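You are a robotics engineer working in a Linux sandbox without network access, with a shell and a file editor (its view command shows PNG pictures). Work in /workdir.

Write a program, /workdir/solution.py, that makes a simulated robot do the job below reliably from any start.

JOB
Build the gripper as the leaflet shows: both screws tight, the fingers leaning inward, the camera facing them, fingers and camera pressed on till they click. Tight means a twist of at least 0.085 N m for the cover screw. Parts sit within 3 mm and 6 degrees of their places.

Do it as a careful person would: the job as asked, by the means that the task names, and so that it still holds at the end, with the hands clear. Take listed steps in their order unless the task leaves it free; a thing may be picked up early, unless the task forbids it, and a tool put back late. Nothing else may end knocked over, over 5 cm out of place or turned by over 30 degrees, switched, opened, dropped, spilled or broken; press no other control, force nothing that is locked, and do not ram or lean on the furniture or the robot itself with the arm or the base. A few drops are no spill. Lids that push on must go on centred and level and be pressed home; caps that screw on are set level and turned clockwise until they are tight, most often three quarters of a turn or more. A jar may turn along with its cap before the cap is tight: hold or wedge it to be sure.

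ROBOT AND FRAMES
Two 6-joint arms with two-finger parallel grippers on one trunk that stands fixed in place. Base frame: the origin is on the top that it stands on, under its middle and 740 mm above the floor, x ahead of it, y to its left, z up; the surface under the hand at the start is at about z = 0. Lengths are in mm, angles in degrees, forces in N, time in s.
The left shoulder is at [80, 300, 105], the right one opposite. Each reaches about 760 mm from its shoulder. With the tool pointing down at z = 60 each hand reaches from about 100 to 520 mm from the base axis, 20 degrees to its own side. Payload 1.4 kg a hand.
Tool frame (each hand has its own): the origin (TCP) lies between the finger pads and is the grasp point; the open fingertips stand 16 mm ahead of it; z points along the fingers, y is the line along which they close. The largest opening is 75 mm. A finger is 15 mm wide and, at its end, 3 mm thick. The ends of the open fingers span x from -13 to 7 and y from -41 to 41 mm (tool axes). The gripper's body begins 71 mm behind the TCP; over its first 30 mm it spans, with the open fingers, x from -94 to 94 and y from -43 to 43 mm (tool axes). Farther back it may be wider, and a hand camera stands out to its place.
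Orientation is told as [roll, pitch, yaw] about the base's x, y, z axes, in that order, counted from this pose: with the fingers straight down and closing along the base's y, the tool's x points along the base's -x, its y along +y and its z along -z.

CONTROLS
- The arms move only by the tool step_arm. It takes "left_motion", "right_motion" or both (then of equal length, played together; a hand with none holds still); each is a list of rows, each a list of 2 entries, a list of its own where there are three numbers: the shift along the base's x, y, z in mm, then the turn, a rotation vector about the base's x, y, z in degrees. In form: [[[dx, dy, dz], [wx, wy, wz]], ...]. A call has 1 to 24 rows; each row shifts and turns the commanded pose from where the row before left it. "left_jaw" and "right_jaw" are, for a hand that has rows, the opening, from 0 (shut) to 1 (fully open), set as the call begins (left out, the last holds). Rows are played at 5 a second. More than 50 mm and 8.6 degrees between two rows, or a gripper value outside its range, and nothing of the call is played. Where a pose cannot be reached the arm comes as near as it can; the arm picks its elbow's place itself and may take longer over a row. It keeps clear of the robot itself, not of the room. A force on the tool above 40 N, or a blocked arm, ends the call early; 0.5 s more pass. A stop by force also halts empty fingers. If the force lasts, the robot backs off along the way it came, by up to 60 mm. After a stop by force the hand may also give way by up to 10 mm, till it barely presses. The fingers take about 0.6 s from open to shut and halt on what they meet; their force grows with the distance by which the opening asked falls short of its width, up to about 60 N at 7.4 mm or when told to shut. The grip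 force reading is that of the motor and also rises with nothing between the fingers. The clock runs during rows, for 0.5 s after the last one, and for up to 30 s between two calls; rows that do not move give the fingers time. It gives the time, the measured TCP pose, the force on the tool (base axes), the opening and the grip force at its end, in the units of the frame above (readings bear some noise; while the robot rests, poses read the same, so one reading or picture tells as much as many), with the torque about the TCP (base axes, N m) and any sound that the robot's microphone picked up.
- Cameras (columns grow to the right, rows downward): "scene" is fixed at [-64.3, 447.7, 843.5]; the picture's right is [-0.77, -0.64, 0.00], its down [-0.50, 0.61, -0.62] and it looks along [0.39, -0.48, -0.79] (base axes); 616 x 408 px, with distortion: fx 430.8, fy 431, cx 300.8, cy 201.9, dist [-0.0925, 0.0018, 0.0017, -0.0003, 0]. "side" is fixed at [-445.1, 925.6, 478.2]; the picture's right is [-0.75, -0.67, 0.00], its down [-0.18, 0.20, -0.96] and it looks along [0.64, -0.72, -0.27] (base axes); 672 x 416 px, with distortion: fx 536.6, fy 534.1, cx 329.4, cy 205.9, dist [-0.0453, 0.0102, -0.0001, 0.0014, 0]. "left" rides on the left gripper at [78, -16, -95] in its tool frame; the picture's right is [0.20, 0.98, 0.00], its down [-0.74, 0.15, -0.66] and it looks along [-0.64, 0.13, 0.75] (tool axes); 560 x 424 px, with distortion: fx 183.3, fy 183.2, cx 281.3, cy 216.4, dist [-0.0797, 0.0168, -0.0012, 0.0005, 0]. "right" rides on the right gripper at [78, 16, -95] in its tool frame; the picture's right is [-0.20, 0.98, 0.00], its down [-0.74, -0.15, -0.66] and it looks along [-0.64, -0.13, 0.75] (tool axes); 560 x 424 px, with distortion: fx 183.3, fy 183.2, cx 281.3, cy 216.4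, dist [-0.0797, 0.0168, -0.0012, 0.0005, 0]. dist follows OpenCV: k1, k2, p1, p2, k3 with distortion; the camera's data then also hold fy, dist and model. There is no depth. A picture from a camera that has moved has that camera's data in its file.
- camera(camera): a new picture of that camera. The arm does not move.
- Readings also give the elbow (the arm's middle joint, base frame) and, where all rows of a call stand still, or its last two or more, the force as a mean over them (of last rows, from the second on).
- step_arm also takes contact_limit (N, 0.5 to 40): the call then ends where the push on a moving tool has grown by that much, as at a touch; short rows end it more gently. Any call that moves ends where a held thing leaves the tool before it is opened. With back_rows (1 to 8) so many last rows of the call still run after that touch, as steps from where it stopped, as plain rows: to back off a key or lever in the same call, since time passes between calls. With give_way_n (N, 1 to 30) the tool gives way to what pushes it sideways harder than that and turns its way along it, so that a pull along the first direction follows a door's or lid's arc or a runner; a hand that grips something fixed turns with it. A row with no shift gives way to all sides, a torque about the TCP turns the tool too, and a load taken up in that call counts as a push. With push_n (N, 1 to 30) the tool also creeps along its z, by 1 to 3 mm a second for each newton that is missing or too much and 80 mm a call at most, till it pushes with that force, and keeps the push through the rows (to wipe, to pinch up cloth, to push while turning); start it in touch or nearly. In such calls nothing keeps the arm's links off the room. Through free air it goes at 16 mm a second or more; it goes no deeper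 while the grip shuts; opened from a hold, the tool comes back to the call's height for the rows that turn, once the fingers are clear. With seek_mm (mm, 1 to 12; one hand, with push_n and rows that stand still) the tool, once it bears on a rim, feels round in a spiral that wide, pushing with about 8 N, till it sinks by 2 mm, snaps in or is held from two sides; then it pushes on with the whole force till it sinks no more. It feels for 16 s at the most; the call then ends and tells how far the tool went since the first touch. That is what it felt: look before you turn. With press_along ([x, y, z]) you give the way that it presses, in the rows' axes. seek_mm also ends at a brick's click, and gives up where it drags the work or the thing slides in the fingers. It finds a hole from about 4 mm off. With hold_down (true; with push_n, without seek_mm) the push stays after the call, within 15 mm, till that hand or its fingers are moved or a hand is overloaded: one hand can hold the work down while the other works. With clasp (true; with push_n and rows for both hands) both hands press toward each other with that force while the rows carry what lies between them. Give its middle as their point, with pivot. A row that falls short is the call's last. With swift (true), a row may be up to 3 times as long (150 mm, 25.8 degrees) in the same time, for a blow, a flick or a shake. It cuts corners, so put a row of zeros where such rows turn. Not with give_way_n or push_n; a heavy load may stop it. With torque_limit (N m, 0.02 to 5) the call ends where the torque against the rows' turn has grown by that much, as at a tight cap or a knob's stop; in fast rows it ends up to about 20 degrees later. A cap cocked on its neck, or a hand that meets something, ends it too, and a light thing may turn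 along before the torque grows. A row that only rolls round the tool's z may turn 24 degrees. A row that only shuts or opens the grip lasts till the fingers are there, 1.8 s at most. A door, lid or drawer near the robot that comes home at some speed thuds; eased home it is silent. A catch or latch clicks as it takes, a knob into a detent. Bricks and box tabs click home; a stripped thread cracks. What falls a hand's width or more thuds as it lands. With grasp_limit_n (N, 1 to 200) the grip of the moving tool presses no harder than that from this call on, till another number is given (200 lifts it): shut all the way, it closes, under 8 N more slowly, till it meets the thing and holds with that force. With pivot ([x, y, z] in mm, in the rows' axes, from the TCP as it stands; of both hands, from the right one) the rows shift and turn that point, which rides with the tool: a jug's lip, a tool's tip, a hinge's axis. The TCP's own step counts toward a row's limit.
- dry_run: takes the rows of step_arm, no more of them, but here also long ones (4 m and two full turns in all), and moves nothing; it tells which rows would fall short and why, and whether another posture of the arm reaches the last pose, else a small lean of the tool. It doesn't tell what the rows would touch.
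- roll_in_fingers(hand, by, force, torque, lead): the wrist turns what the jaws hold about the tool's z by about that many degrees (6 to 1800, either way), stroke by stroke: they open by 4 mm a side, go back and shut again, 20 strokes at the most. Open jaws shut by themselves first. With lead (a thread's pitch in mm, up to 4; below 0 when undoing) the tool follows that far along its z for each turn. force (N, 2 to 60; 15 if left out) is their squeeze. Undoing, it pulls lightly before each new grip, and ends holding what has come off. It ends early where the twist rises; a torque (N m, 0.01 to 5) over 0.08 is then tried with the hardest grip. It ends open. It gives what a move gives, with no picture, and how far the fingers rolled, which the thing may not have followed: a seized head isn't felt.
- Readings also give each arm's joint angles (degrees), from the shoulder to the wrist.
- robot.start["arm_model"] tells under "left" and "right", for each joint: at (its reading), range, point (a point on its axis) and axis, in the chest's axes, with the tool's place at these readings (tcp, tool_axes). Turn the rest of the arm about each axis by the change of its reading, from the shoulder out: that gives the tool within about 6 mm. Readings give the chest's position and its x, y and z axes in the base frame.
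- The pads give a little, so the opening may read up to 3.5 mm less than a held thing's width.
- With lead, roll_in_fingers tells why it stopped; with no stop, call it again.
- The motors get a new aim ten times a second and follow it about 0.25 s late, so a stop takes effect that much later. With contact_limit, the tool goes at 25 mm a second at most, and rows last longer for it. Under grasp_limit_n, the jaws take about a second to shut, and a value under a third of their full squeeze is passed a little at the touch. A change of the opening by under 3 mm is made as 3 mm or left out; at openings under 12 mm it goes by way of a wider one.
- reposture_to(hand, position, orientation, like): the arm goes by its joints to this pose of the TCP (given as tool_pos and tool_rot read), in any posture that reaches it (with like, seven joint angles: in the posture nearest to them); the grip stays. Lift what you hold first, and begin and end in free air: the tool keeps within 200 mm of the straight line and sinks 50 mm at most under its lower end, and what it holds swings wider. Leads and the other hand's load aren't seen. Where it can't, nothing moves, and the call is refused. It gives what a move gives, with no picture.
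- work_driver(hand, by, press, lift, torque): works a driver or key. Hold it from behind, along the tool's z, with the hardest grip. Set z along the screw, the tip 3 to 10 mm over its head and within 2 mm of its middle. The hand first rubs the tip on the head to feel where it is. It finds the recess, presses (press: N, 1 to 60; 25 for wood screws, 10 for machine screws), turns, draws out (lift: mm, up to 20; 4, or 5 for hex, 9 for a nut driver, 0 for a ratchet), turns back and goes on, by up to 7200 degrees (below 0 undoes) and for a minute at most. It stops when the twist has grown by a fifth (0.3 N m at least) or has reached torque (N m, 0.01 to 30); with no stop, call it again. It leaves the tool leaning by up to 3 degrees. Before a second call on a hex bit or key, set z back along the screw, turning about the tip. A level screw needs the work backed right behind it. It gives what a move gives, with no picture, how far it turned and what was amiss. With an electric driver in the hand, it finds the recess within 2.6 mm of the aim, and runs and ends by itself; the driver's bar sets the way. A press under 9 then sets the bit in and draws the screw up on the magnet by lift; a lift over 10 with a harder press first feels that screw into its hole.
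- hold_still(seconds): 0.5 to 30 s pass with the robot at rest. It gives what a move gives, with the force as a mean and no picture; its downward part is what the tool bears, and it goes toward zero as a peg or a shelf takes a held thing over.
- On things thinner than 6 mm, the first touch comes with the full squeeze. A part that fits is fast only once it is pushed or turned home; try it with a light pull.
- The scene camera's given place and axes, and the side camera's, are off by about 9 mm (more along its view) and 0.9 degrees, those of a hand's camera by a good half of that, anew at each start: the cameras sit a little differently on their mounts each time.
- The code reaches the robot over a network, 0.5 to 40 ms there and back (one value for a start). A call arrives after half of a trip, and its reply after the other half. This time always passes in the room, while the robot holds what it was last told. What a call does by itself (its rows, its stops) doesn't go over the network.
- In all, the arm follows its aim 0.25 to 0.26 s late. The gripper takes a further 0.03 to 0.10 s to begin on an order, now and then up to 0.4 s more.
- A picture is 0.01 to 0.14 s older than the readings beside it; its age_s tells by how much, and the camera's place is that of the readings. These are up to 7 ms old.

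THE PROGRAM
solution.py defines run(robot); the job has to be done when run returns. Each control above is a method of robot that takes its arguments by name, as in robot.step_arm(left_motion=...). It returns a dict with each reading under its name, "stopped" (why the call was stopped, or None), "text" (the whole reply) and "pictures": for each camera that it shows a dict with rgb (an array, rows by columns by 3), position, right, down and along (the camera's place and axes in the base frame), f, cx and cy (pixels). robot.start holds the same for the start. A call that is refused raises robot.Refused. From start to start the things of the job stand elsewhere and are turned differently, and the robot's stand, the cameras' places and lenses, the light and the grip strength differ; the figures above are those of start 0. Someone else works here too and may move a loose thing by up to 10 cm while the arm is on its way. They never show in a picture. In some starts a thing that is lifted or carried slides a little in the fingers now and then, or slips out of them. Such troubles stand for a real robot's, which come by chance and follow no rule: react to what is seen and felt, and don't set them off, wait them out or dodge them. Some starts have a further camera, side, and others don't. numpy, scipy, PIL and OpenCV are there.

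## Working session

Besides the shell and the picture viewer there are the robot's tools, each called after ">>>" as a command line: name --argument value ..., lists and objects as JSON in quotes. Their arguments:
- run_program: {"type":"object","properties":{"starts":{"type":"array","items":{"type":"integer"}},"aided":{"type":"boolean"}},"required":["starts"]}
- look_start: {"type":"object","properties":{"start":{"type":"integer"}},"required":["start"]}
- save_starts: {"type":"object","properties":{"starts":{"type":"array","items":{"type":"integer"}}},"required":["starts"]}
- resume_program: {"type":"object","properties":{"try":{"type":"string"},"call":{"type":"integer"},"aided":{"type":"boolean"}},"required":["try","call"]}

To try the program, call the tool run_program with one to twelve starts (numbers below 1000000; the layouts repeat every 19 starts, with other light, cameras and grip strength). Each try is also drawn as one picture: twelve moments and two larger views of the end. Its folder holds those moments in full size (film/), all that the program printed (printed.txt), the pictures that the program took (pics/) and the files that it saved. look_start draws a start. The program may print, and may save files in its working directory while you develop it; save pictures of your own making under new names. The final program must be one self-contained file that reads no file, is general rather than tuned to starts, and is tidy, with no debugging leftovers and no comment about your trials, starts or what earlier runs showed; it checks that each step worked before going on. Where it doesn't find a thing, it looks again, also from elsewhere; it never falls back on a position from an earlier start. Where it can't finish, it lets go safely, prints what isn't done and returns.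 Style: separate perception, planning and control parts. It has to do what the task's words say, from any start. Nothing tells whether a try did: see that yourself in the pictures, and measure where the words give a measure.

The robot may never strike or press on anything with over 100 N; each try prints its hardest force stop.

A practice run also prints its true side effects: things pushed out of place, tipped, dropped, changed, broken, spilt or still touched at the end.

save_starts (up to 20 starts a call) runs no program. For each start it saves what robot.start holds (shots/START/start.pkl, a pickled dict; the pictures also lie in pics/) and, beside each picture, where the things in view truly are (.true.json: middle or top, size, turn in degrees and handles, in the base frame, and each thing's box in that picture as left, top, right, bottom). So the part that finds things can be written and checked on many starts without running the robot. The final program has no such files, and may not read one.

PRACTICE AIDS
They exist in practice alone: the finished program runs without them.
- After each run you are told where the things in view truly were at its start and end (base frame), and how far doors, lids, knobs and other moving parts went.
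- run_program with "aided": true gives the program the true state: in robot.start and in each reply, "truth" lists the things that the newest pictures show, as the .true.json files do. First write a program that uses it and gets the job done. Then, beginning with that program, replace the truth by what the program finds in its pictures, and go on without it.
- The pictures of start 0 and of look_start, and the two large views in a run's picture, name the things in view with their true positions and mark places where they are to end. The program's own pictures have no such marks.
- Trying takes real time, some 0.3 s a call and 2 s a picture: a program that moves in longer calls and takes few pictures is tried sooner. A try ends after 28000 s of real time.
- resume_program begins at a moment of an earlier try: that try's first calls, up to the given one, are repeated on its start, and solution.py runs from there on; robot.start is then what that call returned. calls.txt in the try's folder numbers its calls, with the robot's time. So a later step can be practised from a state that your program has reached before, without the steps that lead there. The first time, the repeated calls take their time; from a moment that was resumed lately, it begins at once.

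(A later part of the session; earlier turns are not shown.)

```bash
cd /workdir; cat src/i_plan.py
```

```text
# ----------------------------------------------------------------------------
# Planning: holds, free room, paths, and the way of a part to its seat
# ----------------------------------------------------------------------------

SPARE = 9.0


@dataclass(eq=False)
class Grip:
    """A way to take a part where it has that width, between flat or else round sides.

    The base is a frame on the part, with y along the closing jaws. The pads cover a band from it up to bite,
    with their middle over it or lip beside it. Only a firm grip serves to fit the part.
    The jaws come down wider than the part by spare, and may stop narrower by slack.
    """
    base: np.ndarray
    width: float
    bite: float
    flat: bool = True
    lip: float = 0.0
    firm: bool = True
    spare: float = SPARE
    slack: float = 4.0

    @property
    def opening(self):
        return self.width + self.spare

    def fits(self, opening):
        """Whether jaws that have stopped at that opening can be holding the part."""
        return self.width - self.slack < opening < self.width + 2

    def pose(self, pitch):
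        """The tool's pose in the part's axes."""
        axes = tool_axes(0, pitch)
        pad = PAD @ axes.T
        lowest = pad[:, 2].min()
        middle = pad[pad[:, 2] < lowest + self.bite].mean(0) + self.lip * axes[:, 0]
        return self.base @ frame(axes, [*-middle[:2], -lowest])


def across(low, bite, y=None, x=None, at=(0, 0), **options):
    """The grips that close along a standing part's y or x, given its width that way."""
    return [Grip(upright(*at, low, yaw), width, bite, **options)
            for yaw, width in ((0, y), (180, y), (90, x), (-90, x)) if width]


def around(low, bite, width, step=30, lips=(0,)):
    return [Grip(upright(0, 0, low, yaw), width, bite, False, lip) for yaw in range(15, 375, step) for lip in lips]


def pinches(kind, up):
    """The grips for a part that lies in any way."""
    grips = []
    diameters = [unit(np.cross(EZ, up))] if abs(up[2]) < 0.99 else ring(unit(disc(2, sides=12)[:6]), 0)
    for point, axis, width, *spare in PINCHES[kind]:
        ways = diameters if axis is None else [axis]
        for way, sign, lip in itertools.product(ways, (1, -1), (0, 3, -3)):
            depth = min(np.dot(point, up) - (kind.shape.hull @ up).min() - 1.6 - abs(way @ up) * (width / 2 + 7), 6)
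            if abs(way @ up) < 0.5 and depth > -1:
                x, y = unit(np.cross(sign * way, up)), sign * way
                base = frame(np.c_[x, y, np.cross(x, y)], point) @ shift([0, 0, -depth])
                firm = kind in (SCREW, POST) and not way[2]
                grips.append(Grip(base, width, depth + 5, axis is not None, lip, firm, *spare))
    return grips


def grabs(kind, up):
    """Grips from all sides, however the part may turn in the jaws as they shut."""
    grips, lying = [], kind.lying(up)
    points, centre = apply(lying, kind.shape.point), apply(lying, kind.centre)
    depth = min(centre[2] - 1.6, 4)
    for yaw in range(0, 360, 15):
        base = upright(*centre[:2], centre[2] - depth, yaw)
        x, y, _ = apply(inv(base), points).T
        y = y[np.abs(x) < 14]
        if len(y) and np.ptp(y) < 62:
            base = inv(lying) @ base @ shift([0, (y.min() + y.max()) / 2, 0])
            grips.append(Grip(base, np.ptp(y), depth + 5, firm=False, slack=np.ptp(y) - 2.5))
    return grips


PAD = np.array([[x, 0, z] for z in np.linspace(15.5, -11, 54)
                for x in np.arange(JAW_FRONT, np.interp(-z, -JAW_PROFILE[:, 0], JAW_PROFILE[:, 1]), -0.5)])
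PITCHES = (-42, -35, -28, -20, -10, -4, 2, 10, 20, 30, 38, 45, 52)
GRIPS = {MOTOR: across(16, 11, 24.2, 40), PINION: around(1.6, 7.4, 27.4), RACK: across(13, 13, 12, 10),
         COVER: around(6, 9, 21.9), SCREW: around(12.8, 5, 9.9, 15, (0, 3, -3)),
         FINGER: across(4, 14, 22.1) + across(48.5, 11, 10, 6, at=(-19, 0), firm=False),
         TIP: across(7, 14, 18, 14) + across(14, 7, 18, 14, firm=False),
         POST: across(48, 18, 8, 14) + across(62, 18, 8, 14),
         CAMERA: across(12, 20, x=42) + across(14, 14, y=32, at=(0, -4))}
PINCHES = {MOTOR: [((0, 0, 16), EY, 24.2), ((0, 0, 16), EX, 40), ((0, 0, 36), EX, 6.1), ((0, 0, 36), EY, 6.1)],
           PINION: [((0, 0, 4.5), None, 27.4), ((0, 0, 4.5), EZ, 8.9)],
           RACK: [((0, 0, 20), EX, 10), ((0, 0, 20), EY, 12), ((0, -7.75, 5), EY, 31.5), ((-23, -19, 5), EX, 62),
                  ((-35, -19, 5), EZ, 9.9), ((-35, -17, 5), EY, 13.5)],
           COVER: [((0, 0, 10), None, 21.9), ((35, 0, 2), EY, 63), ((-35, 0, 2), EY, 63)],
           SCREW: [((0, 0, 15), None, 9.9), ((0, 0, 9), EZ, 18)],
           FINGER: [((0, 0, 10), EY, 22.1), ((0, 0, 10), EX, 20), ((-19, 0, 57), EY, 10, 18), ((-19, 0, 57), EX, 6, 18)],
           TIP: [((0, 0, 13), EX, 14), ((0, 0, 13), EY, 18), ((0, 0, 11.5), EZ, 23)],
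           POST: [((0, 0, z), axis, width) for z in (17, 42, 68) for axis, width in ((EX, 14), (EY, 8))],
           CAMERA: [((0, 0, 19), EX, 42), ((0, -4, 20), EY, 32), ((0, 0, 17), EZ, 34)]}


@dataclass(eq=False)
class Hold:
    """Which hand takes a part, and the tool's pose in the part's axes."""
    hand: str
    grip: Grip
    pose: np.ndarray
    liking: float

    def slip(self, pose):
        """How far a part has moved and turned (as mm) since it was taken, given its pose in the tool's axes."""
        moved = as_step(inv(self.grip.base) @ self.pose @ pose @ self.grip.base)
        return np.hypot(norm(moved[:3]), 0.45 * norm(moved[3:]))


def holds_of(grips):
    def liking(grip, pitch):
        return (1 - abs(pitch - 12) / 80) * (1 - abs(grip.lip) / 15) * (1 if grip.firm else 0.8)

    return [Hold(hand, grip, grip.pose(pitch), liking(grip, pitch))
            for grip, pitch, hand in itertools.product(grips, PITCHES, HANDS)]


def approach(kind, up):
    """From how far above its hold a part is first looked at."""
    return max(np.ptp(kind.shape.hull @ up) - GRIPS[kind][0].base[2, 3] * (up[2] > 0.99) + 15, 30)


def uprightness(kind, up):
    """One for a standing part, less for one that a single turn would stand up, still less for any other."""
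    if kind.apart(up, EZ) < 8:
        return 1.0
    one_turn = kind.apart(up, EZ) < 110 and any(abs(grip.base[2, 1]) < 0.5 for grip in pinches(kind, up))
    return 0.4 if one_turn else 0.16


class Room:
    """All that one arm must keep clear of just now."""

    def __init__(self, scene, clutter, hand, postures, ignore=()):
        belief, other = scene.belief, HANDS[hand == "left"]
        self.arm, self.clutter, self.lens = belief.arm(hand), clutter, belief.mounts[hand][:3, 3]
        standing = [thing for thing in belief.things if not thing.hand and thing not in ignore]
        boxes = [(thing.pose, *corners) for thing in standing for corners in thing.kind.boxes]
        boxes += [(np.eye(4), *box(3000, 3000, -200, 0)), (np.eye(4), *box(130, 90, 0, 700, (-25, 0))),
                  (belief.arm(other).pose(postures[other]), [-105, -65, -230], [110, 65, 25])]
        self.boxes = Boxes(boxes)
        self.feet = [belief.arm(side).foot + [[0, -68, 42], [0, 68, 42]] for side in HANDS]
        self.other = [belief.arm(other).foot, *belief.arm(other).links(postures[other])[1][0, 1:4]]
        self.load = [part_balls(thing.kind, thing.pose) for thing in belief.things if thing.hand == hand]

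    def gap(self, postures, opening, loaded=False):
        """For each posture, how far the arm keeps from everything."""
        tools, points, _ = self.arm.links(postures)
        hand = carried(tools, np.vstack([hand_balls(opening, self.lens)] + self.load * loaded))
        elbow, wrist = points[:, 2], points[:, 3]
        forearm = np.stack([elbow + (wrist - elbow) * t for t in (0.4, 0.6, 0.8, 1)] + [points[:, 4]], 1)
        balls = np.concatenate([hand, np.pad(forearm, ((0, 0), (0, 0), (0, 1)), constant_values=48)], 1)
        gap = self.boxes.gap(balls).min(1)
        if self.clutter:
            gap = np.minimum(gap, self.clutter.gap(balls).min(1) + 5)
        links = [(hand, self.arm.foot[None], points[:, 1], 54), (hand, points[:, 1], points[:, 2], 42)]
        links += [(balls, a[None], b[None], 62) for a, b in zip(self.other, self.other[1:])]
        links += [(balls, a[None], b[None], 47) for a, b in self.feet]
        return np.minimum.reduce([gap] + [gap_to_segment(*link).min(1) - radius for *link, radius in links])

    def ease(self, tools, opening, rise):
        """For each pose of the tool, how easily the hand comes down to it from rise above; below zero it cannot."""
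        _, first, same = np.unique(tools.round(2).reshape(-1, 16) + 0.0, axis=0, return_index=True, return_inverse=True)
        ease, tools = np.ones(len(first)), tools[first]
        for height in (rise, 0, 8, rise / 2):
            alive = np.flatnonzero(ease > 0)
            postures, spare = self.arm.solve(shift([0, 0, height]) @ tools[alive])
            good, gap = spare > 2.5, np.full(len(spare), -1.0)
            if good.any():
                gap[good] = self.gap(postures[good], opening)
            worth = np.where(gap > -0.6, np.minimum(0.25 + gap / 3, 1) * np.minimum(0.2 + spare / 12, 1), -1)
            ease[alive] = np.minimum(ease[alive], worth)
        return ease[same.ravel()]

    def free(self, a, b, opening, margin):
        """Whether the way between two postures is clear; near its ends it may be as tight as they are."""
        postures = np.linspace(a, b, int(np.abs(a - b).max() / 1.5) + 2)
        gap = self.gap(postures, opening, True)
        places = self.arm.links(postures)[0][:, :3, 3]
        needed = [gap[k] - 1 + 0.15 * norm(places - places[k], axis=1) for k in (0, -1)]
        return (gap > np.minimum(margin, np.minimum(*needed))).all()

    def lowest(self, posture):
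        balls = carried(self.arm.links(posture)[0], np.vstack([JAW_BALLS] + self.load))
        return (balls[..., 2] - balls[..., 3]).min()

    def raised(self, posture, by):
        """A posture that holds the hand higher, or as nearly so as the joints allow."""
        goal, room = self.arm.solve(shift([0, 0, by]) @ self.arm.pose(posture), posture)
        if room[0] > 2:
            return goal[0]
        return np.clip(posture - np.array([0, 0.12, 0.07, 0, 0, 0]) * by, self.arm.low + 2, self.arm.high - 2)

    def ways_out(self, end, opening, margin, floor, near):
        """By their heights over an end of a path, the postures through which it may lead; a tight end is left upward."""
        tops = {by: self.raised(end, by) for by in (25, 60, 100, 150)}
        tops = {by: top for by, top in tops.items()
                if self.gap(top, opening, True)[0] > margin and self.free(end, top, opening, margin)}
        if near or self.gap(end, opening, True)[0] > 22 or not (tops or floor):
            tops[0] = end
        return {by: top for by, top in tops.items() if self.lowest(top) > floor}

    def path(self, start, goal, opening):
        """Postures that lead from start to goal, or None."""
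        heights = sorted(itertools.product((0, 25, 60, 100, 150), repeat=2), key=sum)
        near = np.abs(goal - start).max() < 12
        for margin, floor in ((22, 0 if near else 70), (10, 0)):
            sides = [self.ways_out(end, opening, margin, floor, near) for end in (start, goal)]
            ways = [(sides[0][a], sides[1][b]) for a, b in heights if a in sides[0] and b in sides[1]]
            for first, last in ways:
                if self.free(first, last, opening, margin):
                    return [first, last, goal]
            for (first, last), lifted in itertools.product(ways[::-1][:3], (HIGH, HIGHER, FAR)):
                over = [np.r_[end[0], lifted, end[5]] for end in (first, last)]
                way = [first, *over, last]
                if self.gap(over, opening, True).min() > margin and all(
                        self.free(a, b, opening, margin) for a, b in zip(way, way[1:])):
                    return way + [goal]
        trees = [[[end, top] for top in side.values()] for end, side in zip((start, goal), sides)]
        return self.detour(trees, opening, margin)

    def detour(self, trees, opening, margin):
        """Grows two sets of ways by random steps until one of each can be joined."""
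        chance = np.random.default_rng(0)
        for turn in range(600 if all(trees) else 0):
            own, far = trees[turn % 2], trees[1 - turn % 2]
            target = far[0][0] + chance.normal(size=6) * [40, 40, 40, 40, 15, 60]
            target = np.clip(target, self.arm.low + 3, self.arm.high - 3)
            way = min(own, key=lambda way: norm(way[-1] - target))
            step = way[-1] + 20 * unit(target - way[-1])
            if self.gap(step, opening, True)[0] > margin and self.free(way[-1], step, opening, margin):
                own.append(way + [step])
                other = min(far, key=lambda way: norm(way[-1] - step))
                if self.free(step, other[-1], opening, margin):
                    return self.shortened((own[-1] + other[::-1])[::1 - 2 * (turn % 2)], opening, margin)
        return None

    def shortened(self, way, opening, margin):
        """The same way without the postures that it can do without."""
        kept = [1]
        while kept[-1] < len(way) - 2:
            kept.append(next(k for k in range(len(way) - 2, kept[-1], -1)
                             if k == kept[-1] + 1 or self.free(way[kept[-1]], way[k], opening, margin)))
        return [way[k] for k in kept] + way[-1:]


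HIGHER, HIGH, FAR = [-7.7, 98.2, 81.5, 90], [7.9, 82.6, 79.5, 90], [16.9, 69.6, 75.5, 90]
PARKED = np.array([-15, *HIGHER, 0])
SURVEY = np.array([[turn, *bends, twist] for bends, turn, twist in (
    (HIGH, 5, 0), (FAR, 20, -85), (FAR, 25, 100), (HIGH, 50, 50), (HIGH, 50, -40), (HIGHER, 35, 112),
    (HIGHER, 30, 0), (HIGHER, -10, -100), (HIGHER, -10, 60), (HIGHER, -30, 0))])
CLOSE_BY = np.array([[45, 0, 25], [35, 0, 48], [20, 0, 80], [10, 0, 125]])
VIEW_OPENING = 20
FROM_AFAR = np.array([[35, 0, 110], [35, 0, 150]])
SECOND_SURVEY = np.array([[turn, *FAR, twist] for turn, twist in itertools.product((25, 42, 60), (-60, 0, 60))])


@dataclass
class Move:
    """A thing is taken from its source in a hold, to the wanted place of that number or else to a spot."""
    merit: float
    thing: Thing = None
    source: np.ndarray = None
    hold: Hold = None
    place: int = None
    spot: np.ndarray = None

    @property
    def up(self):
        return self.source[2, :3]

    def or_better(self, merits, thing, holds, spots):
        """This move, or a better one from a table of merits by spots and holds."""
        where, how = np.unravel_index(merits.argmax(), merits.shape)
        return Move(merits.max(), thing, thing.pose, holds[how], spot=spots[where]) if merits.max() > self.merit else self


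class Planner:
    """Chooses holds and ways for carrying a part from where it stands to where it is wanted."""
    STROKE_STEP = 7.5

    def __init__(self, scene, postures):
        self.scene, self.postures, self.clutter = scene, postures, None
        self.attempts = []

    def room(self, hand):
        return Room(self.scene, self.clutter, hand, self.postures)

    def free_room(self, hand, ignore=()):
        """The room that the arm has once the other stands aside."""
        return Room(self.scene, self.clutter, hand, dict.fromkeys(HANDS, PARKED), ignore)

    def merits(self, thing, holds, poses, rise, wanted=True):
        """How well each of the wanted holds can take or leave the thing at each pose; below zero it cannot."""
        merits, groups, poses = np.full((len(poses), len(holds)), -1.0), {}, np.array(poses)
        part = Boxes([(np.eye(4), *corners) for corners in thing.kind.boxes])
        for k in np.flatnonzero(np.broadcast_to(wanted, len(holds))):
            groups.setdefault((holds[k].hand, holds[k].grip.width, holds[k].grip.opening), []).append(k)
        for (hand, width, opening), columns in groups.items():
            room, held = self.free_room(hand, [thing]), np.array([holds[k].pose for k in columns])
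            tools = poses[:, None] @ held
            fit = (tools[..., 2, 2] < -0.2) & (np.abs(tools[..., 2, 1]) < 0.55)
            fit &= part.gap(carried(held, hand_balls(width + SPARE, room.lens))).min(1) > 0
            for up in np.unique(poses[:, 2, :3].round(3) + 0.0, axis=0):
                lifted = np.vstack([shift(up * height) @ held for height in (0, 5, 12, 25)])
                clear = part.gap(carried(lifted, hand_balls(opening, room.lens))).min(1).reshape(4, -1).min(0) > 0.5
                fit[norm(poses[:, 2, :3] - up, axis=1) < 0.002] &= clear
            block = np.full(fit.shape, -1.0)
            block[fit] = room.ease(tools[fit], opening, rise)
            merits[:, columns] = block
        return merits

    def likings(self, holds):
        """How much each hold is liked: less if it resembles one that has been tried for this seat."""
        likings, axes = np.array([hold.liking for hold in holds]), np.array([hold.pose[:3, :3] for hold in holds])
        for tried in self.attempts:
            unlike = Rotation.from_matrix(tried.pose[:3, :3].T @ axes).magnitude()
            likings *= np.where([hold.hand == tried.hand for hold in holds], 0.5 + 0.5 * ramp(unlike, 0, 0.7), 1)
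        return likings

    def spots(self, thing):
        """Free places on the table to set a thing down, those that both hands reach well first."""
        places = np.array(list(itertools.product(range(150, 480, 40), range(-360, 361, 40), [30])), float)
        here = self.scene.belief.located(thing, self.postures)[0][:3, 3]
        balls = np.c_[places, np.full(len(places), thing.kind.shape.radius)]
        gap = np.minimum(self.scene.boxes(thing).gap(balls), self.clutter.gap(balls))
        cost = norm(places[:, :2] - [260, 0], axis=1) + 0.3 * norm(places - here, axis=1) - 3 * np.minimum(gap, 60)
        return [places[k, :2] for k in np.argsort(cost) if gap[k] > 15]

    @staticmethod
    def layings(kind, spot, up):
        """The poses, all round, in which a part lies that way on a spot of the table."""
        return [upright(*spot, 0, yaw) @ kind.lying(up) for yaw in range(0, 360, 30)]

    def resting_place(self, move):
        """A pose on the table in which a held thing can be left as it was taken."""
        kind = move.thing.kind
        for spot in self.spots(move.thing)[::2]:
            poses = self.layings(kind, spot, move.up)
            merits = self.merits(move.thing, [move.hold], poses, approach(kind, move.up))
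            if merits.max() > 0.15:
                return poses[merits.argmax()]
        return move.source

    def takings(self, thing, holds):
        return self.likings(holds) * self.merits(thing, holds, [thing.pose], approach(thing.kind, thing.up))[0]

    def best_hold(self, things, grips):
        """Of the things and the holds with these grips, the pair that is easiest to reach."""
        holds = holds_of(grips)
        merits = np.array([self.takings(thing, holds) for thing in things])
        which, how = np.unravel_index(merits.argmax(), merits.shape)
        return (things[which], holds[how]) if merits.max() > 0 else (None, None)

    def choose(self, things, places, rise):
        """The best way to bring one of the things toward one of the places: straight there, or to a spot for a new hold."""
        best, options = Move(0.0), []
        for thing in things:
            holds = holds_of(GRIPS[thing.kind] if thing.standing else pinches(thing.kind, thing.up))
            if holds:
                take = self.takings(thing, holds)
                leave = self.likings(holds) * self.merits(thing, holds, places, rise, [hold.grip.firm for hold in holds])
                merits = np.minimum(take, leave)
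                where, how = np.unravel_index(merits.argmax(), merits.shape)
                if merits.max() > best.merit:
                    best = Move(merits.max(), thing, thing.pose, holds[how], place=where)
                options.append((thing, holds, take, leave.max(0)))
        for thing, holds, take, leave in options:
            if not thing.standing:
                best, leave = self.turn_over(best, thing, holds, take, leave)
            best = self.regrasp(best, thing, holds, take, leave)
        for thing in things:
            if not best.thing and not (thing.kind is POST and thing.standing):
                best = self.shunt(best, thing)
        return best

    def regrasp(self, best, thing, holds, take, leave):
        """A better move, if there is one, that leaves a thing where a hold that leads on can take it."""
        up = EZ if thing.standing else thing.up
        for spot in self.spots(thing)[::2][:12]:
            if best.merit >= 0.33 * min(take.max(), leave.max()):
                break
            poses = self.layings(thing.kind, spot, up)
            there = self.merits(thing, holds, poses, approach(thing.kind, up), (take > 0) | (leave > 0))
            onward = (there * np.maximum(leave, 0)).max(1, keepdims=True)
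            best = best.or_better(0.4 * np.minimum(np.minimum(take, there), onward), thing, holds, poses)
        return best

    def turn_over(self, best, thing, holds, take, leave):
        """A better move, if any, that lets a fallen thing topple more nearly upright; and each hold's worth for that."""
        kind, now = thing.kind, uprightness(thing.kind, thing.up)
        closings = np.array([hold.pose[:3, 1] for hold in holds])
        axes = unit(np.unique(closings.round(2) + 0.0, axis=0))
        ups = np.array([*kind.rests, *(rot(axis * turn) @ thing.up for axis in axes for turn in range(10, 140, 10))])
        ends = kind.toppled(ups)
        sure = np.mean([angle_between(kind.toppled(unit(ups + 0.12 * way)), ends) < 25 for way in directions(8)], 0)
        gains = np.array([uprightness(kind, end) for end in ends])
        gains *= np.where(gains > now, 1, 0.05 * (kind.apart(ends, thing.up) > 25))
        worths = 0.4 * gains * (1 - angle_between(ups, ends) / 100) * sure ** 3
        spots, likings = self.spots(thing)[::3][:4], self.likings(holds)
        for k in np.argsort(-worths, kind="stable"):
            for spot in spots:
                if max(best.merit, 0.3 * leave.max()) >= 0.8 * worths[k] * take.max():
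                    break
                poses = self.layings(kind, spot, ups[k])
                level = np.abs(closings @ ups[k]) < np.abs(closings @ thing.up) + 0.15
                there = self.merits(thing, holds, poses, approach(kind, ups[k]), level)
                best = best.or_better(worths[k] * np.minimum(take, there), thing, holds, poses)
                leave = np.maximum(leave, worths[k] * likings * there.max(0))
                if there.max() < 0:
                    break
        return best, leave

    def shunt(self, best, thing):
        """A move, if there is any, that gets a thing out of a tight corner."""
        holds = holds_of(grabs(thing.kind, thing.up))
        take = self.takings(thing, holds) if holds else np.zeros(1)
        for spot in self.spots(thing)[::2]:
            if best.merit < 0.5 * take.max() and norm(spot - thing.middle[:2]) > 60:
                poses = self.layings(thing.kind, spot, thing.up)
                there = self.merits(thing, holds, poses, approach(thing.kind, thing.up), take > 0)
                best = best.or_better(np.minimum(take, there), thing, holds, poses)
        return best

    def hiding_places(self, near):
        """Patches of the table to look at for a missing thing, and from how many sides."""
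        housing = self.scene.housing.pose
        if near is not None:
            yield ring(disc(90, near[:2]), 10), 4
            yield from ((ring(disc(60, place), 10), 2) for place in disc(220, near[:2], 5))
        yield apply(housing, ring(oblong(110, 50), RIM + 10)), 2
        for x, y, length, width in ((0, 55, 130, 40), (0, -50, 130, 30), (78, 0, 25, 90), (-78, 0, 25, 90)):
            yield apply(housing, ring(oblong(length, width, 10, (x, y)), 15)), 2
        for holder in self.scene.all(HOLDER):
            for x, y, length, width in ((0, 38, 170, 10), (0, -38, 170, 10), (93, 0, 10, 60), (-93, 0, 10, 60)):
                yield apply(holder.pose, ring(oblong(length, width, 4, (x, y)), 15)), 2
        for x, y in itertools.product((470, 310, 150), range(-400, 401, 160)):
            yield ring(disc(120, (x, y)), 10), 2

    def viewpoints(self, points, targets, but=None):
        """Hands and poses that have the points at a target in the tool's axes: the best, then those from other sides."""
        middle, found = points.mean(0), []
        stands = itertools.product(range(0, 360, 30), (5, 22, 38), targets)
        tools = np.array([frame(tool_axes(yaw, pitch), middle) @ shift(-target) for yaw, pitch, target in stands])
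        for hand in HANDS:
            room = self.free_room(hand)
            postures, spare = room.arm.solve(tools)
            for tool in tools[(spare > 3) & (room.gap(postures, VIEW_OPENING) > 12)]:
                eye = apply(tool, room.lens)
                merit = self.scene.bared(eye, points, but).mean() / norm(eye - middle)
                found.append([merit, unit(eye - middle), hand, tool])
        while found:
            _, side, hand, tool = found.pop(int(np.argmax([view[0] for view in found])))
            yield hand, tool
            for view in found:
                view[0] *= 0.3 + 0.7 * ramp(norm(view[1] - side), 0, 0.8)

    def stroke(self, screw, place):
        """The hand that can turn a screw farthest in one go, and its poses on the way, clockwise."""
        headings, best = np.arange(360, 0, -self.STROKE_STEP), (None, [])
        for pitch, hand in itertools.product((0, 7, 14), HANDS):
            tools = np.array([place @ Grip(upright(0, 0, 14.4, heading), 9.9, 4).pose(pitch) for heading in headings])
            room = self.free_room(hand, [screw])
            postures, spare = room.arm.solve(tools)
            good = (spare > 4) & (room.gap(postures, 21) > -0.5)
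            high = room.arm.solve(shift([0, 0, 25]) @ tools)[1] > 2
            for first in np.flatnonzero(good & high):
                rows = list(itertools.takewhile(lambda k: good[k], np.roll(np.arange(len(good)), -first)[:24]))
                while rows and not high[rows[-1]]:
                    rows.pop()
                if len(rows) > len(best[1]) + pitch / 4:
                    best = hand, tools[rows]
        return best
```

```bash
cd /workdir; cat src/k_job.py
```

```text
# ----------------------------------------------------------------------------
# The job
# ----------------------------------------------------------------------------

LOOSE_KINDS = (HOLDER, COVER, RACK, CAMERA, TIP, PINION, MOTOR, FINGER, SCREW)
MISHAPS = (Trouble, ArithmeticError, LookupError, ValueError, cv2.error)
THREAD = 6.0
TIGHT = 0.14
SEARCH = np.array([0.55 * np.sqrt(max(k - 2, 0)) * np.array([np.cos(2.4 * k), np.sin(2.4 * k)]) for k in range(18)])


@dataclass(eq=False)
class Seat:
    """Where a part belongs on the one under it.

    On its way there it can catch on ledges so many mm higher, and it takes a shove (N) to pass them.
    It is pressed home with up to push (N), or else let go drop mm higher.
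    """
    name: str
    kind: Kind
    under: "Seat"
    pose: np.ndarray
    ledges: tuple
    shove: float = 0.0
    push: float = 8.0
    clicks: bool = False
    drop: float = 0.0
    thing: Thing = None

    @property
    def place(self):
        return self.under.thing.pose @ self.pose

    @property
    def nominal(self):
        """Its pose in the housing's axes, as the leaflet has it."""
        return self.under.nominal @ self.pose if self.under else self.pose

    @property
    def slide(self):
        """The seat of the slide with which it runs, if there is one."""
        return self if self.kind is RACK else self.under and self.under.slide

    def bears(self, thing):
        """Whether that thing sits here."""
        off = as_step(inv(self.place) @ thing.pose @ self.kind.alignment(thing.pose, self.place))
        return norm(off[:3]) < 2.7 and norm(off[3:]) < 15


def leaflet(housing):
    """The seats, in the order of the leaflet."""
    base = Seat("housing", HOUSING, None, np.eye(4), (), thing=housing)
    motor = Seat("motor", MOTOR, base, shift([0, 0, 24.3]), (27.7,), push=0, drop=13)
    pinion = Seat("pinion", PINION, motor, shift([0, 0, 28]), (10,))
    racks = [Seat(f"{which} slide", RACK, base, upright(x, 0, TRAY, turn), (10.5,))
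             for which, x, turn in (("first", 36, 0), ("second", -36, 180))]
    cover = Seat("cover", COVER, base, shift([0, 0, RIM]), (17.5, 4))
    screws = [Seat(f"{which} screw", SCREW, base, shift([0, y, LID - 12 + THREAD]), (6,), push=4)
              for which, y in (("first", 32), ("second", -32))]
    fingers = [Seat(rack.name.replace("slide", "finger"), FINGER, rack, shift([0, 0, 15.5]), (12,), push=34, clicks=True)
               for rack in racks]
    tips = [Seat(finger.name + "tip", TIP, finger, shift([-19, 0, 46]), (12,), shove=12, push=20) for finger in fingers]
    post = Seat("camera post", POST, base, shift([0, 53, 32.2]), (20,))
    camera = Seat("camera", CAMERA, post, shift([0, 0, 74.8]), (10,), push=34, clicks=True)
    return [motor, pinion, *racks, cover, *screws, *fingers, *tips, post, camera]


class Handler:
    """Looks for parts, takes them and sets them down."""

    def __init__(self, robot):
        self.scene = Scene(robot.start)
        self.belief = self.scene.belief
        self.rig = Rig(robot, self.belief)
        self.arms = {hand: Arm(self.rig, hand) for hand in HANDS}
        self.planner = Planner(self.scene, self.rig.postures)
        self.move, self.picture = None, None
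        self.lost, self.misleading, self.strayed = [], [], set()

    def survey(self):
        """Looks over the whole table with each hand in turn."""
        if self.scene.pictures: return  # dev
        for hand, arm in self.arms.items():
            self.scene.pictures.append(self.rig.picture(hand, self.rig.robot.start))
            self.scene.see_own_hand(self.scene.pictures[-1])
            arm.travel([arm.solve(shift([-48, 0, 56]) @ turned_about(arm.pose[:3, 3], [0, -8, 0]) @ arm.pose)], 10)
            arm.travel([PARKED])
        for hand, arm in self.arms.items():
            for postures in SURVEY, SECOND_SURVEY:
                for posture in postures:
                    arm.travel([posture])
                    self.scene.pictures.append(self.rig.picture(hand))
                self.scene.see_own_hand(self.scene.pictures[-1])
                arm.travel([PARKED])
                if self.scene.locate_housing(hand):
                    break
            else:
                raise Trouble("the housing is not to be seen")

    def take_stock(self):
        for kind in LOOSE_KINDS:
            hints = self.scene.search(kind) + [None] * kind.count
            self.lost += [(kind, hint) for hint in hints[:kind.count - len(self.scene.all(kind))]]
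            if kind is HOLDER and self.scene.all(HOLDER):
                self.scene.find_post(self.scene.pictures)
        self.planner.clutter = Clutter(self.scene)
        if self.lost:
            self.recover()
            self.planner.clutter = Clutter(self.scene)

    def look(self, hand, *things):
        """Takes a picture and follows the things in it; tells whether it showed the last one."""
        self.picture = self.rig.picture(hand)
        fits = [self.scene.take_bearings(self.picture)]
        fits += [self.scene.follow(thing, self.picture) for thing in things if thing.kind is not HOUSING]
        self.fits = fits[:1] + [f and round(f.agreement, 2) for f in fits[1:]]  # dev
        return bool(fits[-1])

    def views(self, points, targets, count, but=None):
        """Takes so many pictures of the points, one by one and from different sides."""
        for hand, tool in itertools.islice(self.planner.viewpoints(points, targets, but), count + 4):
            if count == 0:
                return
            try:
                self.go(self.arms[hand], tool, VIEW_OPENING)
            except Trouble as trouble:
                print(trouble)
                continue
            self.look(hand)
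            count -= 1
            yield self.picture

    def inspect(self, thing, times=1):
        """Looks at a thing from close by, from several sides if need be; tells whether it is where it should be."""
        seen = 0
        for picture in self.views(thing.points, CLOSE_BY, times + 1, thing):
            seen += bool(self.scene.follow(thing, picture))
            log("inspect", thing.kind.name, picture.hand, seen)
            snap(self, [thing])
            if seen == times:
                break
        return seen > 0

    def examine(self, thing):
        """Finds out anew how a thing lies; tells whether it is there at all."""
        found = self.scene.reconsider(thing, list(self.views(thing.points, CLOSE_BY, 4, thing)))
        log("examined", found, truth_of(self, thing))
        snap(self, [thing])
        return found

    def hunt(self, kind, near=None):
        """Looks for a missing thing: around where it was last known to be, then everywhere."""
        self.strayed.add(kind)
        pictures = []
        cleared = [place for place in self.misleading if (norm(self.misleading - place, axis=1) < 15).sum() > 2]

        def possible(place):
            free = kind is not POST or self.planner.clutter.gap(np.array([[*place[:2], 10, 0]]))[0] > 5
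            return free and all(norm(place[:2] - old[:2]) > 15 for old in cleared)

        for points, count in self.planner.hiding_places(near):
            pictures += self.views(points, FROM_AFAR, count)
            suspects = self.scene.suspects(kind, pictures[-8:], possible)
            log("hunt", kind.name, points.mean(0), len(pictures), self.scene.debug)
            for suspect in suspects[:2]:
                thing = self.belief.add(kind, footed(kind, suspect.pose, near), np.eye(6))
                if self.examine(thing):
                    if kind is HOLDER:
                        self.scene.find_post(pictures)
                    return True
                cleared.append(thing.middle)
                self.belief.things.remove(thing)
        return False

    def lose(self, thing):
        """Forgets how a thing lies, and notes that it has to be looked for."""
        self.lost.append((thing.kind, self.belief.located(thing, self.rig.postures)[0][:3, 3]))
        self.belief.things.remove(thing)

    def distrust(self, thing):
        """Loses a thing that could not be taken; a place that keeps misleading is not believed again."""
        self.misleading.append(thing.middle)
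        self.lose(thing)

    def recover(self):
        while self.lost:
            self.hunt(*self.lost.pop(0))

    def go(self, arm, goal, opening=None):
        """Brings the hand to a pose by a clear way, the other arm standing aside."""
        for other in self.arms.values():
            if other is not arm:
                self.park(other)
        (posture,), (room,) = arm.true.solve(goal)
        if room < 1:
            raise Trouble(f"the {arm.hand} arm cannot reach that far")
        self.reach(arm, posture, opening)

    def park(self, arm):
        if np.abs(arm.posture - PARKED).max() > 5:
            self.reach(arm, PARKED)

    def reach(self, arm, posture, opening=None):
        path = self.planner.room(arm.hand).path(arm.posture, posture, max(opening or 0, arm.opening))
        if path is None:
            raise Trouble(f"no clear way for the {arm.hand} arm")
        arm.travel(path, opening)

    def close_on(self, thing, hold):
        """Comes down on a thing, looking again and again, and shuts the jaws; tells whether they hold it."""
        arm = self.arms[hold.hand]
        for stages in ((12, 2),), ((3, 1.2), (0, 0.8)):
            for height, within in stages:
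                arm.settle(shift([0, 0, height]) @ thing.pose @ hold.pose, within)
            self.look(hold.hand, *thing.company, thing)
        return hold.grip.fits(arm.jaws(0, 4))

    def pick(self, move):
        """Makes sure that a thing is still there, and takes it up."""
        thing, hold, hand = move.thing, move.hold, move.hold.hand
        arm, rise = self.arms[hand], approach(thing.kind, move.up)

        def above():
            return shift([0, 0, rise]) @ thing.pose @ hold.pose

        def come_over():
            self.go(arm, above(), hold.grip.opening)
            for axis in (0, 1) * bool(thing.company):
                self.belief.loosen_jointly([*thing.company, thing], 4, axis)
            return self.look(hand, *thing.company, thing)

        self.belief.loosen(thing, level_spread(thing.kind, thing.pose, 2, 2, 0, 0, 0, 3))
        hidden = self.scene.bared(apply(above(), self.belief.mounts[hand][:3, 3]), thing.points, thing).mean() < 0.6
        if hidden or not come_over():
            if not self.inspect(thing, 2):
                self.distrust(thing)
                raise Trouble("it is not where it was")
            come_over()
        log("over", self.fits, hidden, truth_of(self, thing))
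        snap(self, [thing])
        if not self.close_on(thing, hold):
            log("missed", arm.opening, truth_of(self, thing))
            self.distrust(thing)
            arm.jaws(hold.grip.opening, 3)
            arm.rise(rise)
            raise Trouble("it was not between the fingers")
        self.belief.hand_over(thing, hand, self.rig.postures)
        self.belief.clamp(thing, hold)
        self.move, thing.company = move, ()
        self.lift(arm, thing)
        self.look(hand, thing)
        log("lifted", as_step(hold.pose @ thing.pose), self.fits, arm.opening, truth_of(self, thing))

    def lift(self, arm, thing):
        """Raises a held thing, or lets go of it if it does not come along."""
        for _ in range(2):
            arm.rise(15)
            if arm.held_back:
                arm.relax()
                self.let_go(arm, thing)
                self.distrust(thing)
                raise Trouble("it is stuck fast")

    def let_go(self, arm, thing):
        self.belief.hand_over(thing, None, self.rig.postures)
        grip, self.move = self.move.hold.grip, None
        arm.jaws(grip.opening - 1, 3)
        arm.rise(approach(thing.kind, thing.up))

    def set_down(self, arm, thing, spot):
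        """Leaves a held thing on the table; if it may topple, it is looked for anew."""
        def goal(height):
            return shift([0, 0, height]) @ spot @ inv(thing.pose)

        self.go(arm, goal(25))
        self.look(arm.hand, thing)
        arm.settle(goal(4), 2, thing.middle)
        arm.slide([goal(height) for height in np.linspace(3, -4, 8)], 2)
        log("set down", as_step(inv(spot) @ arm.pose @ thing.pose), arm.force)
        arm.relax()
        self.let_go(arm, thing)
        if spot[2, 2] < 0.99:
            self.lose(thing)
        else:
            self.belief.reset(thing, upright(*thing.pose[:2, 3], 0, yaw_of(thing.pose)), spread(1.5, 1.5, 0.1, 0.1, 0.1, 2))
            thing.clear = self.look(arm.hand, thing)
            snap(self, [thing])

    def empty_hands(self):
        """Sets down what a hand still carries, or notes that it has slipped out; opens jaws that are shut."""
        if self.move:
            move, arm = self.move, self.arms[self.move.hold.hand]
            if move.hold.grip.fits(arm.jaws(0)):
                self.lift(arm, move.thing)
                self.set_down(arm, move.thing, self.planner.resting_place(move))
                move.thing.clear = False
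            else:
                print(f"The {move.thing.kind.name} has slipped out of the fingers.")
                self.move = None
                self.lose(move.thing)
                arm.rise(20)
        for arm in self.arms.values():
            if arm.shut:
                arm.jaws(arm.opening + SPARE, 3)
                arm.rise(25)


class Builder(Handler):
    """Fits the parts, one seat after the other."""

    def __init__(self, robot):
        super().__init__(robot)
        self.seats, self.todo = [], {"find the parts and fit them": None}

    def steps(self):
        for seat in self.seats:
            yield f"fit the {seat.name}", partial(self.fit, seat)
            if seat.kind is SCREW:
                yield f"tighten the {seat.name}", partial(self.tighten, seat)
        yield "centre the slides", self.centre

    def build(self):
        if self.seats: return self.go_on()  # dev
        self.survey()
        checkpoint(self, "survey")
        self.take_stock()
        self.seats = leaflet(self.scene.housing)
        self.todo = dict(self.steps())
        checkpoint(self, "stock")
        self.go_on()  # dev
    def go_on(self):  # dev
        for name, step in list(self.todo.items()):
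            self.planner.attempts = []
            self.persist(name, step)
            del self.todo[name]
            print(f"Done: {name}.")
            checkpoint(self, name.replace("fit the", "").replace(" the", "").replace(" ", ""))

    def persist(self, name, step):
        """Tries a step until it has worked, clearing up after each failure."""
        for _ in range(12):
            try:
                self.empty_hands()
                return step()
            except MISHAPS as trouble:
                print(f"Trying to {name}: {trouble}.")
                log(__import__("traceback").format_exc() * (not isinstance(trouble, Trouble)))
        raise Hopeless(f"all tries to {name} have failed")

    def loose(self, kind):
        """The things of a kind that are still to be fitted, each of them well known."""
        for thing in self.scene.all(kind):
            if not thing.fitted and not thing.clear and not self.examine(thing):
                self.lose(thing)
        self.recover()
        if all(thing.fitted for thing in self.scene.all(kind)) and not self.hunt(kind):
            raise Hopeless(f"the {kind.name} is nowhere to be seen")
        return [thing for thing in self.scene.all(kind) if not thing.fitted]

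    def fit(self, seat):
        """Brings a part to its seat, by way of spots on the table if it needs another hold."""
        if not seat.under.thing:
            self.fit(seat.under)
        turns = seat.kind.likenesses
        for _ in range(5):
            things = self.loose(seat.kind)
            for thing in things:
                if seat.bears(thing) and not seat.clicks:
                    return self.accept(thing, seat)
            places = seat.place @ shift([0, 0, seat.drop]) @ turns
            move = self.planner.choose(things, places, seat.ledges[0] - seat.drop + 12)
            if not move.thing:
                for thing in things:
                    self.distrust(thing)
                raise Trouble("no hand can take it there")
            log(seat.name, move.merit, move.hold.hand, move.hold.grip, move.hold.liking, move.up, move.place, move.spot is not None and (move.spot[:2, 3], move.spot[2, :3]))
            arm = self.arms[move.hold.hand]
            self.planner.attempts.append(move.hold)
            self.pick(move)
            if move.spot is None:
                self.insert(arm, move.thing, seat, turns[move.place])
                return self.release(arm, move.thing, seat)
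            self.set_down(arm, move.thing, move.spot)
        raise Trouble("no hold leads to the seat")

    def insert(self, arm, thing, seat, turn):
        """Lowers a held part past each ledge, lifting it and trying a little aside where it catches, and presses it home."""
        def held():
            return thing.pose @ inv(turn)

        def goal(height, aside=(0, 0)):
            return seat.place @ shift([*aside, height]) @ inv(held())

        def offset():
            return (inv(seat.place) @ arm.pose @ held())[:3, 3]

        def press(force):
            arm.push(goal(offset()[2], offset()[:2] / 2), force, held()[:3, 3])

        def look():
            self.look(arm.hand, seat.under.thing, thing)
            log("slip", self.move.hold.slip(thing.pose))
            if self.move.hold.slip(thing.pose) > 9:
                raise Trouble("it has slid too far in the fingers")

        self.go(arm, goal(seat.ledges[0] + 12))
        look()
        log("arrived", self.fits, offset(), arm.opening, truth_of(self, thing))
        arm.sounds.clear()
        for ledge in seat.ledges:
            drift, caught = np.zeros(2), ledge
            for aside in SEARCH:
                arm.settle(goal(caught + 2.5, aside - drift), 0.7, held()[:3, 3])
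                look()
                snap(self, [thing, seat.under.thing]) if not aside.any() else 0
                arm.slide([goal(height, aside - drift) for height in np.linspace(caught + 1.5, ledge - 7, 9)], 2)
                drift += 0.4 * (offset()[:2] - aside)
                if seat.shove:
                    press(seat.shove)
                log("tried", self.fits, aside, offset(), arm.force)
                if offset()[2] < ledge - min(3, 0.55 * ledge) - 0.17 * seat.shove:
                    break
                caught = np.clip(offset()[2] - 1, ledge, ledge + 6)
            else:
                raise Trouble("it does not go in")
        aside = offset()[:2] / 2
        arm.slide([goal(height, aside) for height in np.linspace(offset()[2] - 3, seat.drop - (not seat.drop), 6)], 2)
        for force in np.linspace(0, seat.push, int(seat.push / 4) + 1)[1:]:
            if seat.clicks and arm.sounds:
                break
            press(force)
        log("pushed", seat.push and force, offset(), arm.force, arm.sounds)
        arm.relax()
        log("relaxed", offset(), arm.force)
        if seat.clicks and not arm.sounds:
            self.doubt_ends(seat.under)
            raise Trouble("it does not click")
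        if not seat.clicks and offset()[2] > max((seat.ledges[-1] + seat.drop) / 2, 4):
            raise Trouble("it does not go home")

    def doubt_ends(self, seat):
        """Only one end of the post takes the camera: a post that has fallen over is now taken to stand on its head."""
        if seat.kind is POST and POST in self.strayed:
            self.belief.relabel(seat.thing, END_OVER_END)
            seat.thing.fitted, seat.thing = False, None

    def release(self, arm, thing, seat):
        """Lets go of a part in its seat, and makes sure that it sits there."""
        self.let_go(arm, thing)
        self.belief.relabel(thing, seat.kind.alignment(thing.pose, seat.place))
        thing.pose = thing.pose @ shift([0, 0, -seat.drop])
        self.belief.loosen(thing, spread(2, 2, 2, 2, 2, 2))
        if seat.under.slide:
            self.loosen_slides(0.8)
        self.belief.assume(partial(self.belief.relative, thing, seat.under.thing, self.rig.postures),
                           seat.pose, [0.5, 0.5, 1.5, 0.5, 0.5, 1 if seat.kind.period else 30])
        thing.fitted = True
        seen = self.look(arm.hand, thing) or self.inspect(thing) or self.examine(thing)
        log("left", self.fits, as_step(inv(seat.place) @ thing.pose), truth_of(self, thing))
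        snap(self, [thing, seat.under.thing])
        if not seen and self.hunt(thing.kind, thing.middle):
            self.belief.things.remove(thing)
            raise Trouble("it has fallen off its seat")
        if not seat.bears(thing) and not seat.clicks:
            thing.fitted, thing.clear = False, False
            raise Trouble("it does not sit right")
        self.accept(thing, seat)

    def accept(self, thing, seat):
        self.belief.relabel(thing, seat.kind.alignment(thing.pose, seat.place))
        seat.thing, thing.fitted = thing, True

    def tighten(self, seat):
        """Turns a screw down with the fingers until it twists back hard."""
        housing, screw, home = seat.under.thing, seat.thing, seat.pose @ shift([0, 0, -THREAD])
        hand, tools = self.planner.stroke(screw, housing.pose @ home)
        if len(tools) < 6:
            raise Trouble("there is no room to turn it")
        arm, stroke, turned = self.arms[hand], inv(housing.pose) @ tools, 0.0
        self.go(arm, shift([0, 0, 25]) @ tools[0], 20)
        self.look(hand, screw)
        tools = housing.pose @ stroke
        twists = [0.0, 0.0]
        while turned < 360 * THREAD + 1200:
            arm.settle(tools[0], 1.2)
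            arm.jaws(0, 4)
            reached, twist = arm.twist_through(shift([0, 0, -3 * (turned < 300)]) @ tools)
            turned, twists = turned + max(reached, 3) * Planner.STROKE_STEP, [twists[1], twist]
            arm.relax()
            arm.jaws(20)
            if min(twists) > TIGHT:
                break
            arm.slide(tools[reached::-1], 0)
        log("turned", hand, len(tools), turned, twists, arm.sounds)
        arm.rise(25)
        self.belief.loosen(screw, spread(0.2, 0.2, 3, 0.1, 0.1, 1))
        screw.pose = housing.pose @ home @ shift([0, 0, max(THREAD - turned / 360, 0) / 2])
        seen = self.look(hand, screw) or self.inspect(screw)
        height = (inv(housing.pose @ home) @ screw.pose)[2, 3]
        log("tight", self.fits, height, truth_of(self, screw))
        snap(self, [screw, housing])
        if min(twists) <= TIGHT or not seen or height > 1.8:
            raise Trouble("it is not tight yet")

    def loosen_slides(self, sigma):
        """Allows for a shift of the slides and of what they carry; the pinion couples them, with some play."""
        first, second = ([seat.thing for seat in self.seats if seat.thing and seat.slide is slide]
                         for slide in self.seats if slide.kind is RACK)
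        for things, share in (first + second, 1), (first, 0.3), (second, 0.3):
            self.belief.loosen_jointly(things, share * sigma)

    def slides_drift(self):
        """Looks how far the slides stand outward of their places."""
        tips = [seat for seat in self.seats if seat.kind is TIP]
        things = self.scene.all(FINGER) + [seat.thing for seat in tips]
        self.loosen_slides(1.5)
        pictures = self.views(np.vstack([seat.thing.points for seat in tips]), CLOSE_BY, 3)
        if not sum(bool(self.scene.follow(thing, picture)) for picture in pictures for thing in things):
            raise Trouble("the fingers are not to be seen")
        log("drift", [(inv(self.scene.housing.pose @ s.nominal) @ s.thing.pose)[0, 3] for s in self.seats if s.slide], slides_truth(self))
        snap(self, things[::-1], 50)
        return np.mean([(inv(self.scene.housing.pose @ seat.nominal) @ seat.thing.pose)[0, 3] for seat in tips])

    def centre(self):
        """Pressing parts on shifts the slides: leads them back to their places by a fingertip."""
        play, drift = 0.7, 0.0
        for _ in range(6):
            before, drift = drift, self.slides_drift()
            play = max(play + 0.6 * np.sign(before * drift), 0.3)
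            tip, hold = self.planner.best_hold(self.scene.all(TIP), across(11, 10, y=18))
            if abs(drift) < 0.4 or not tip:
                return
            arm = self.arms[hold.hand]
            self.go(arm, shift([0, 0, 30]) @ tip.pose @ hold.pose, hold.grip.opening)
            self.look(arm.hand, tip)
            if self.close_on(tip, hold):
                log("gripped", arm.pose[:3, 3], arm.force, slides_truth(self))
                arm.creep(-np.sign(drift) * tip.pose[:3, 0], abs(drift) + play)
                log("led", arm.pose[:3, 3], arm.force)
            self.empty_hands()

    def withdraw(self):
        """Leaves both hands empty and clear of everything."""
        for step in (self.empty_hands, self.empty_hands, *(partial(self.park, arm) for arm in self.arms.values())):
            try:
                step()
            except MISHAPS as trouble:
                print(trouble)


def run(robot):
    builder = Builder(robot)
    try:
        builder.build()
    except (Hopeless, *MISHAPS) as trouble:
        print(f"Not finished, as {trouble}. Still to do: {', '.join(builder.todo)}.")
    else:
        print("The gripper is built.")
    builder.withdraw()
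```

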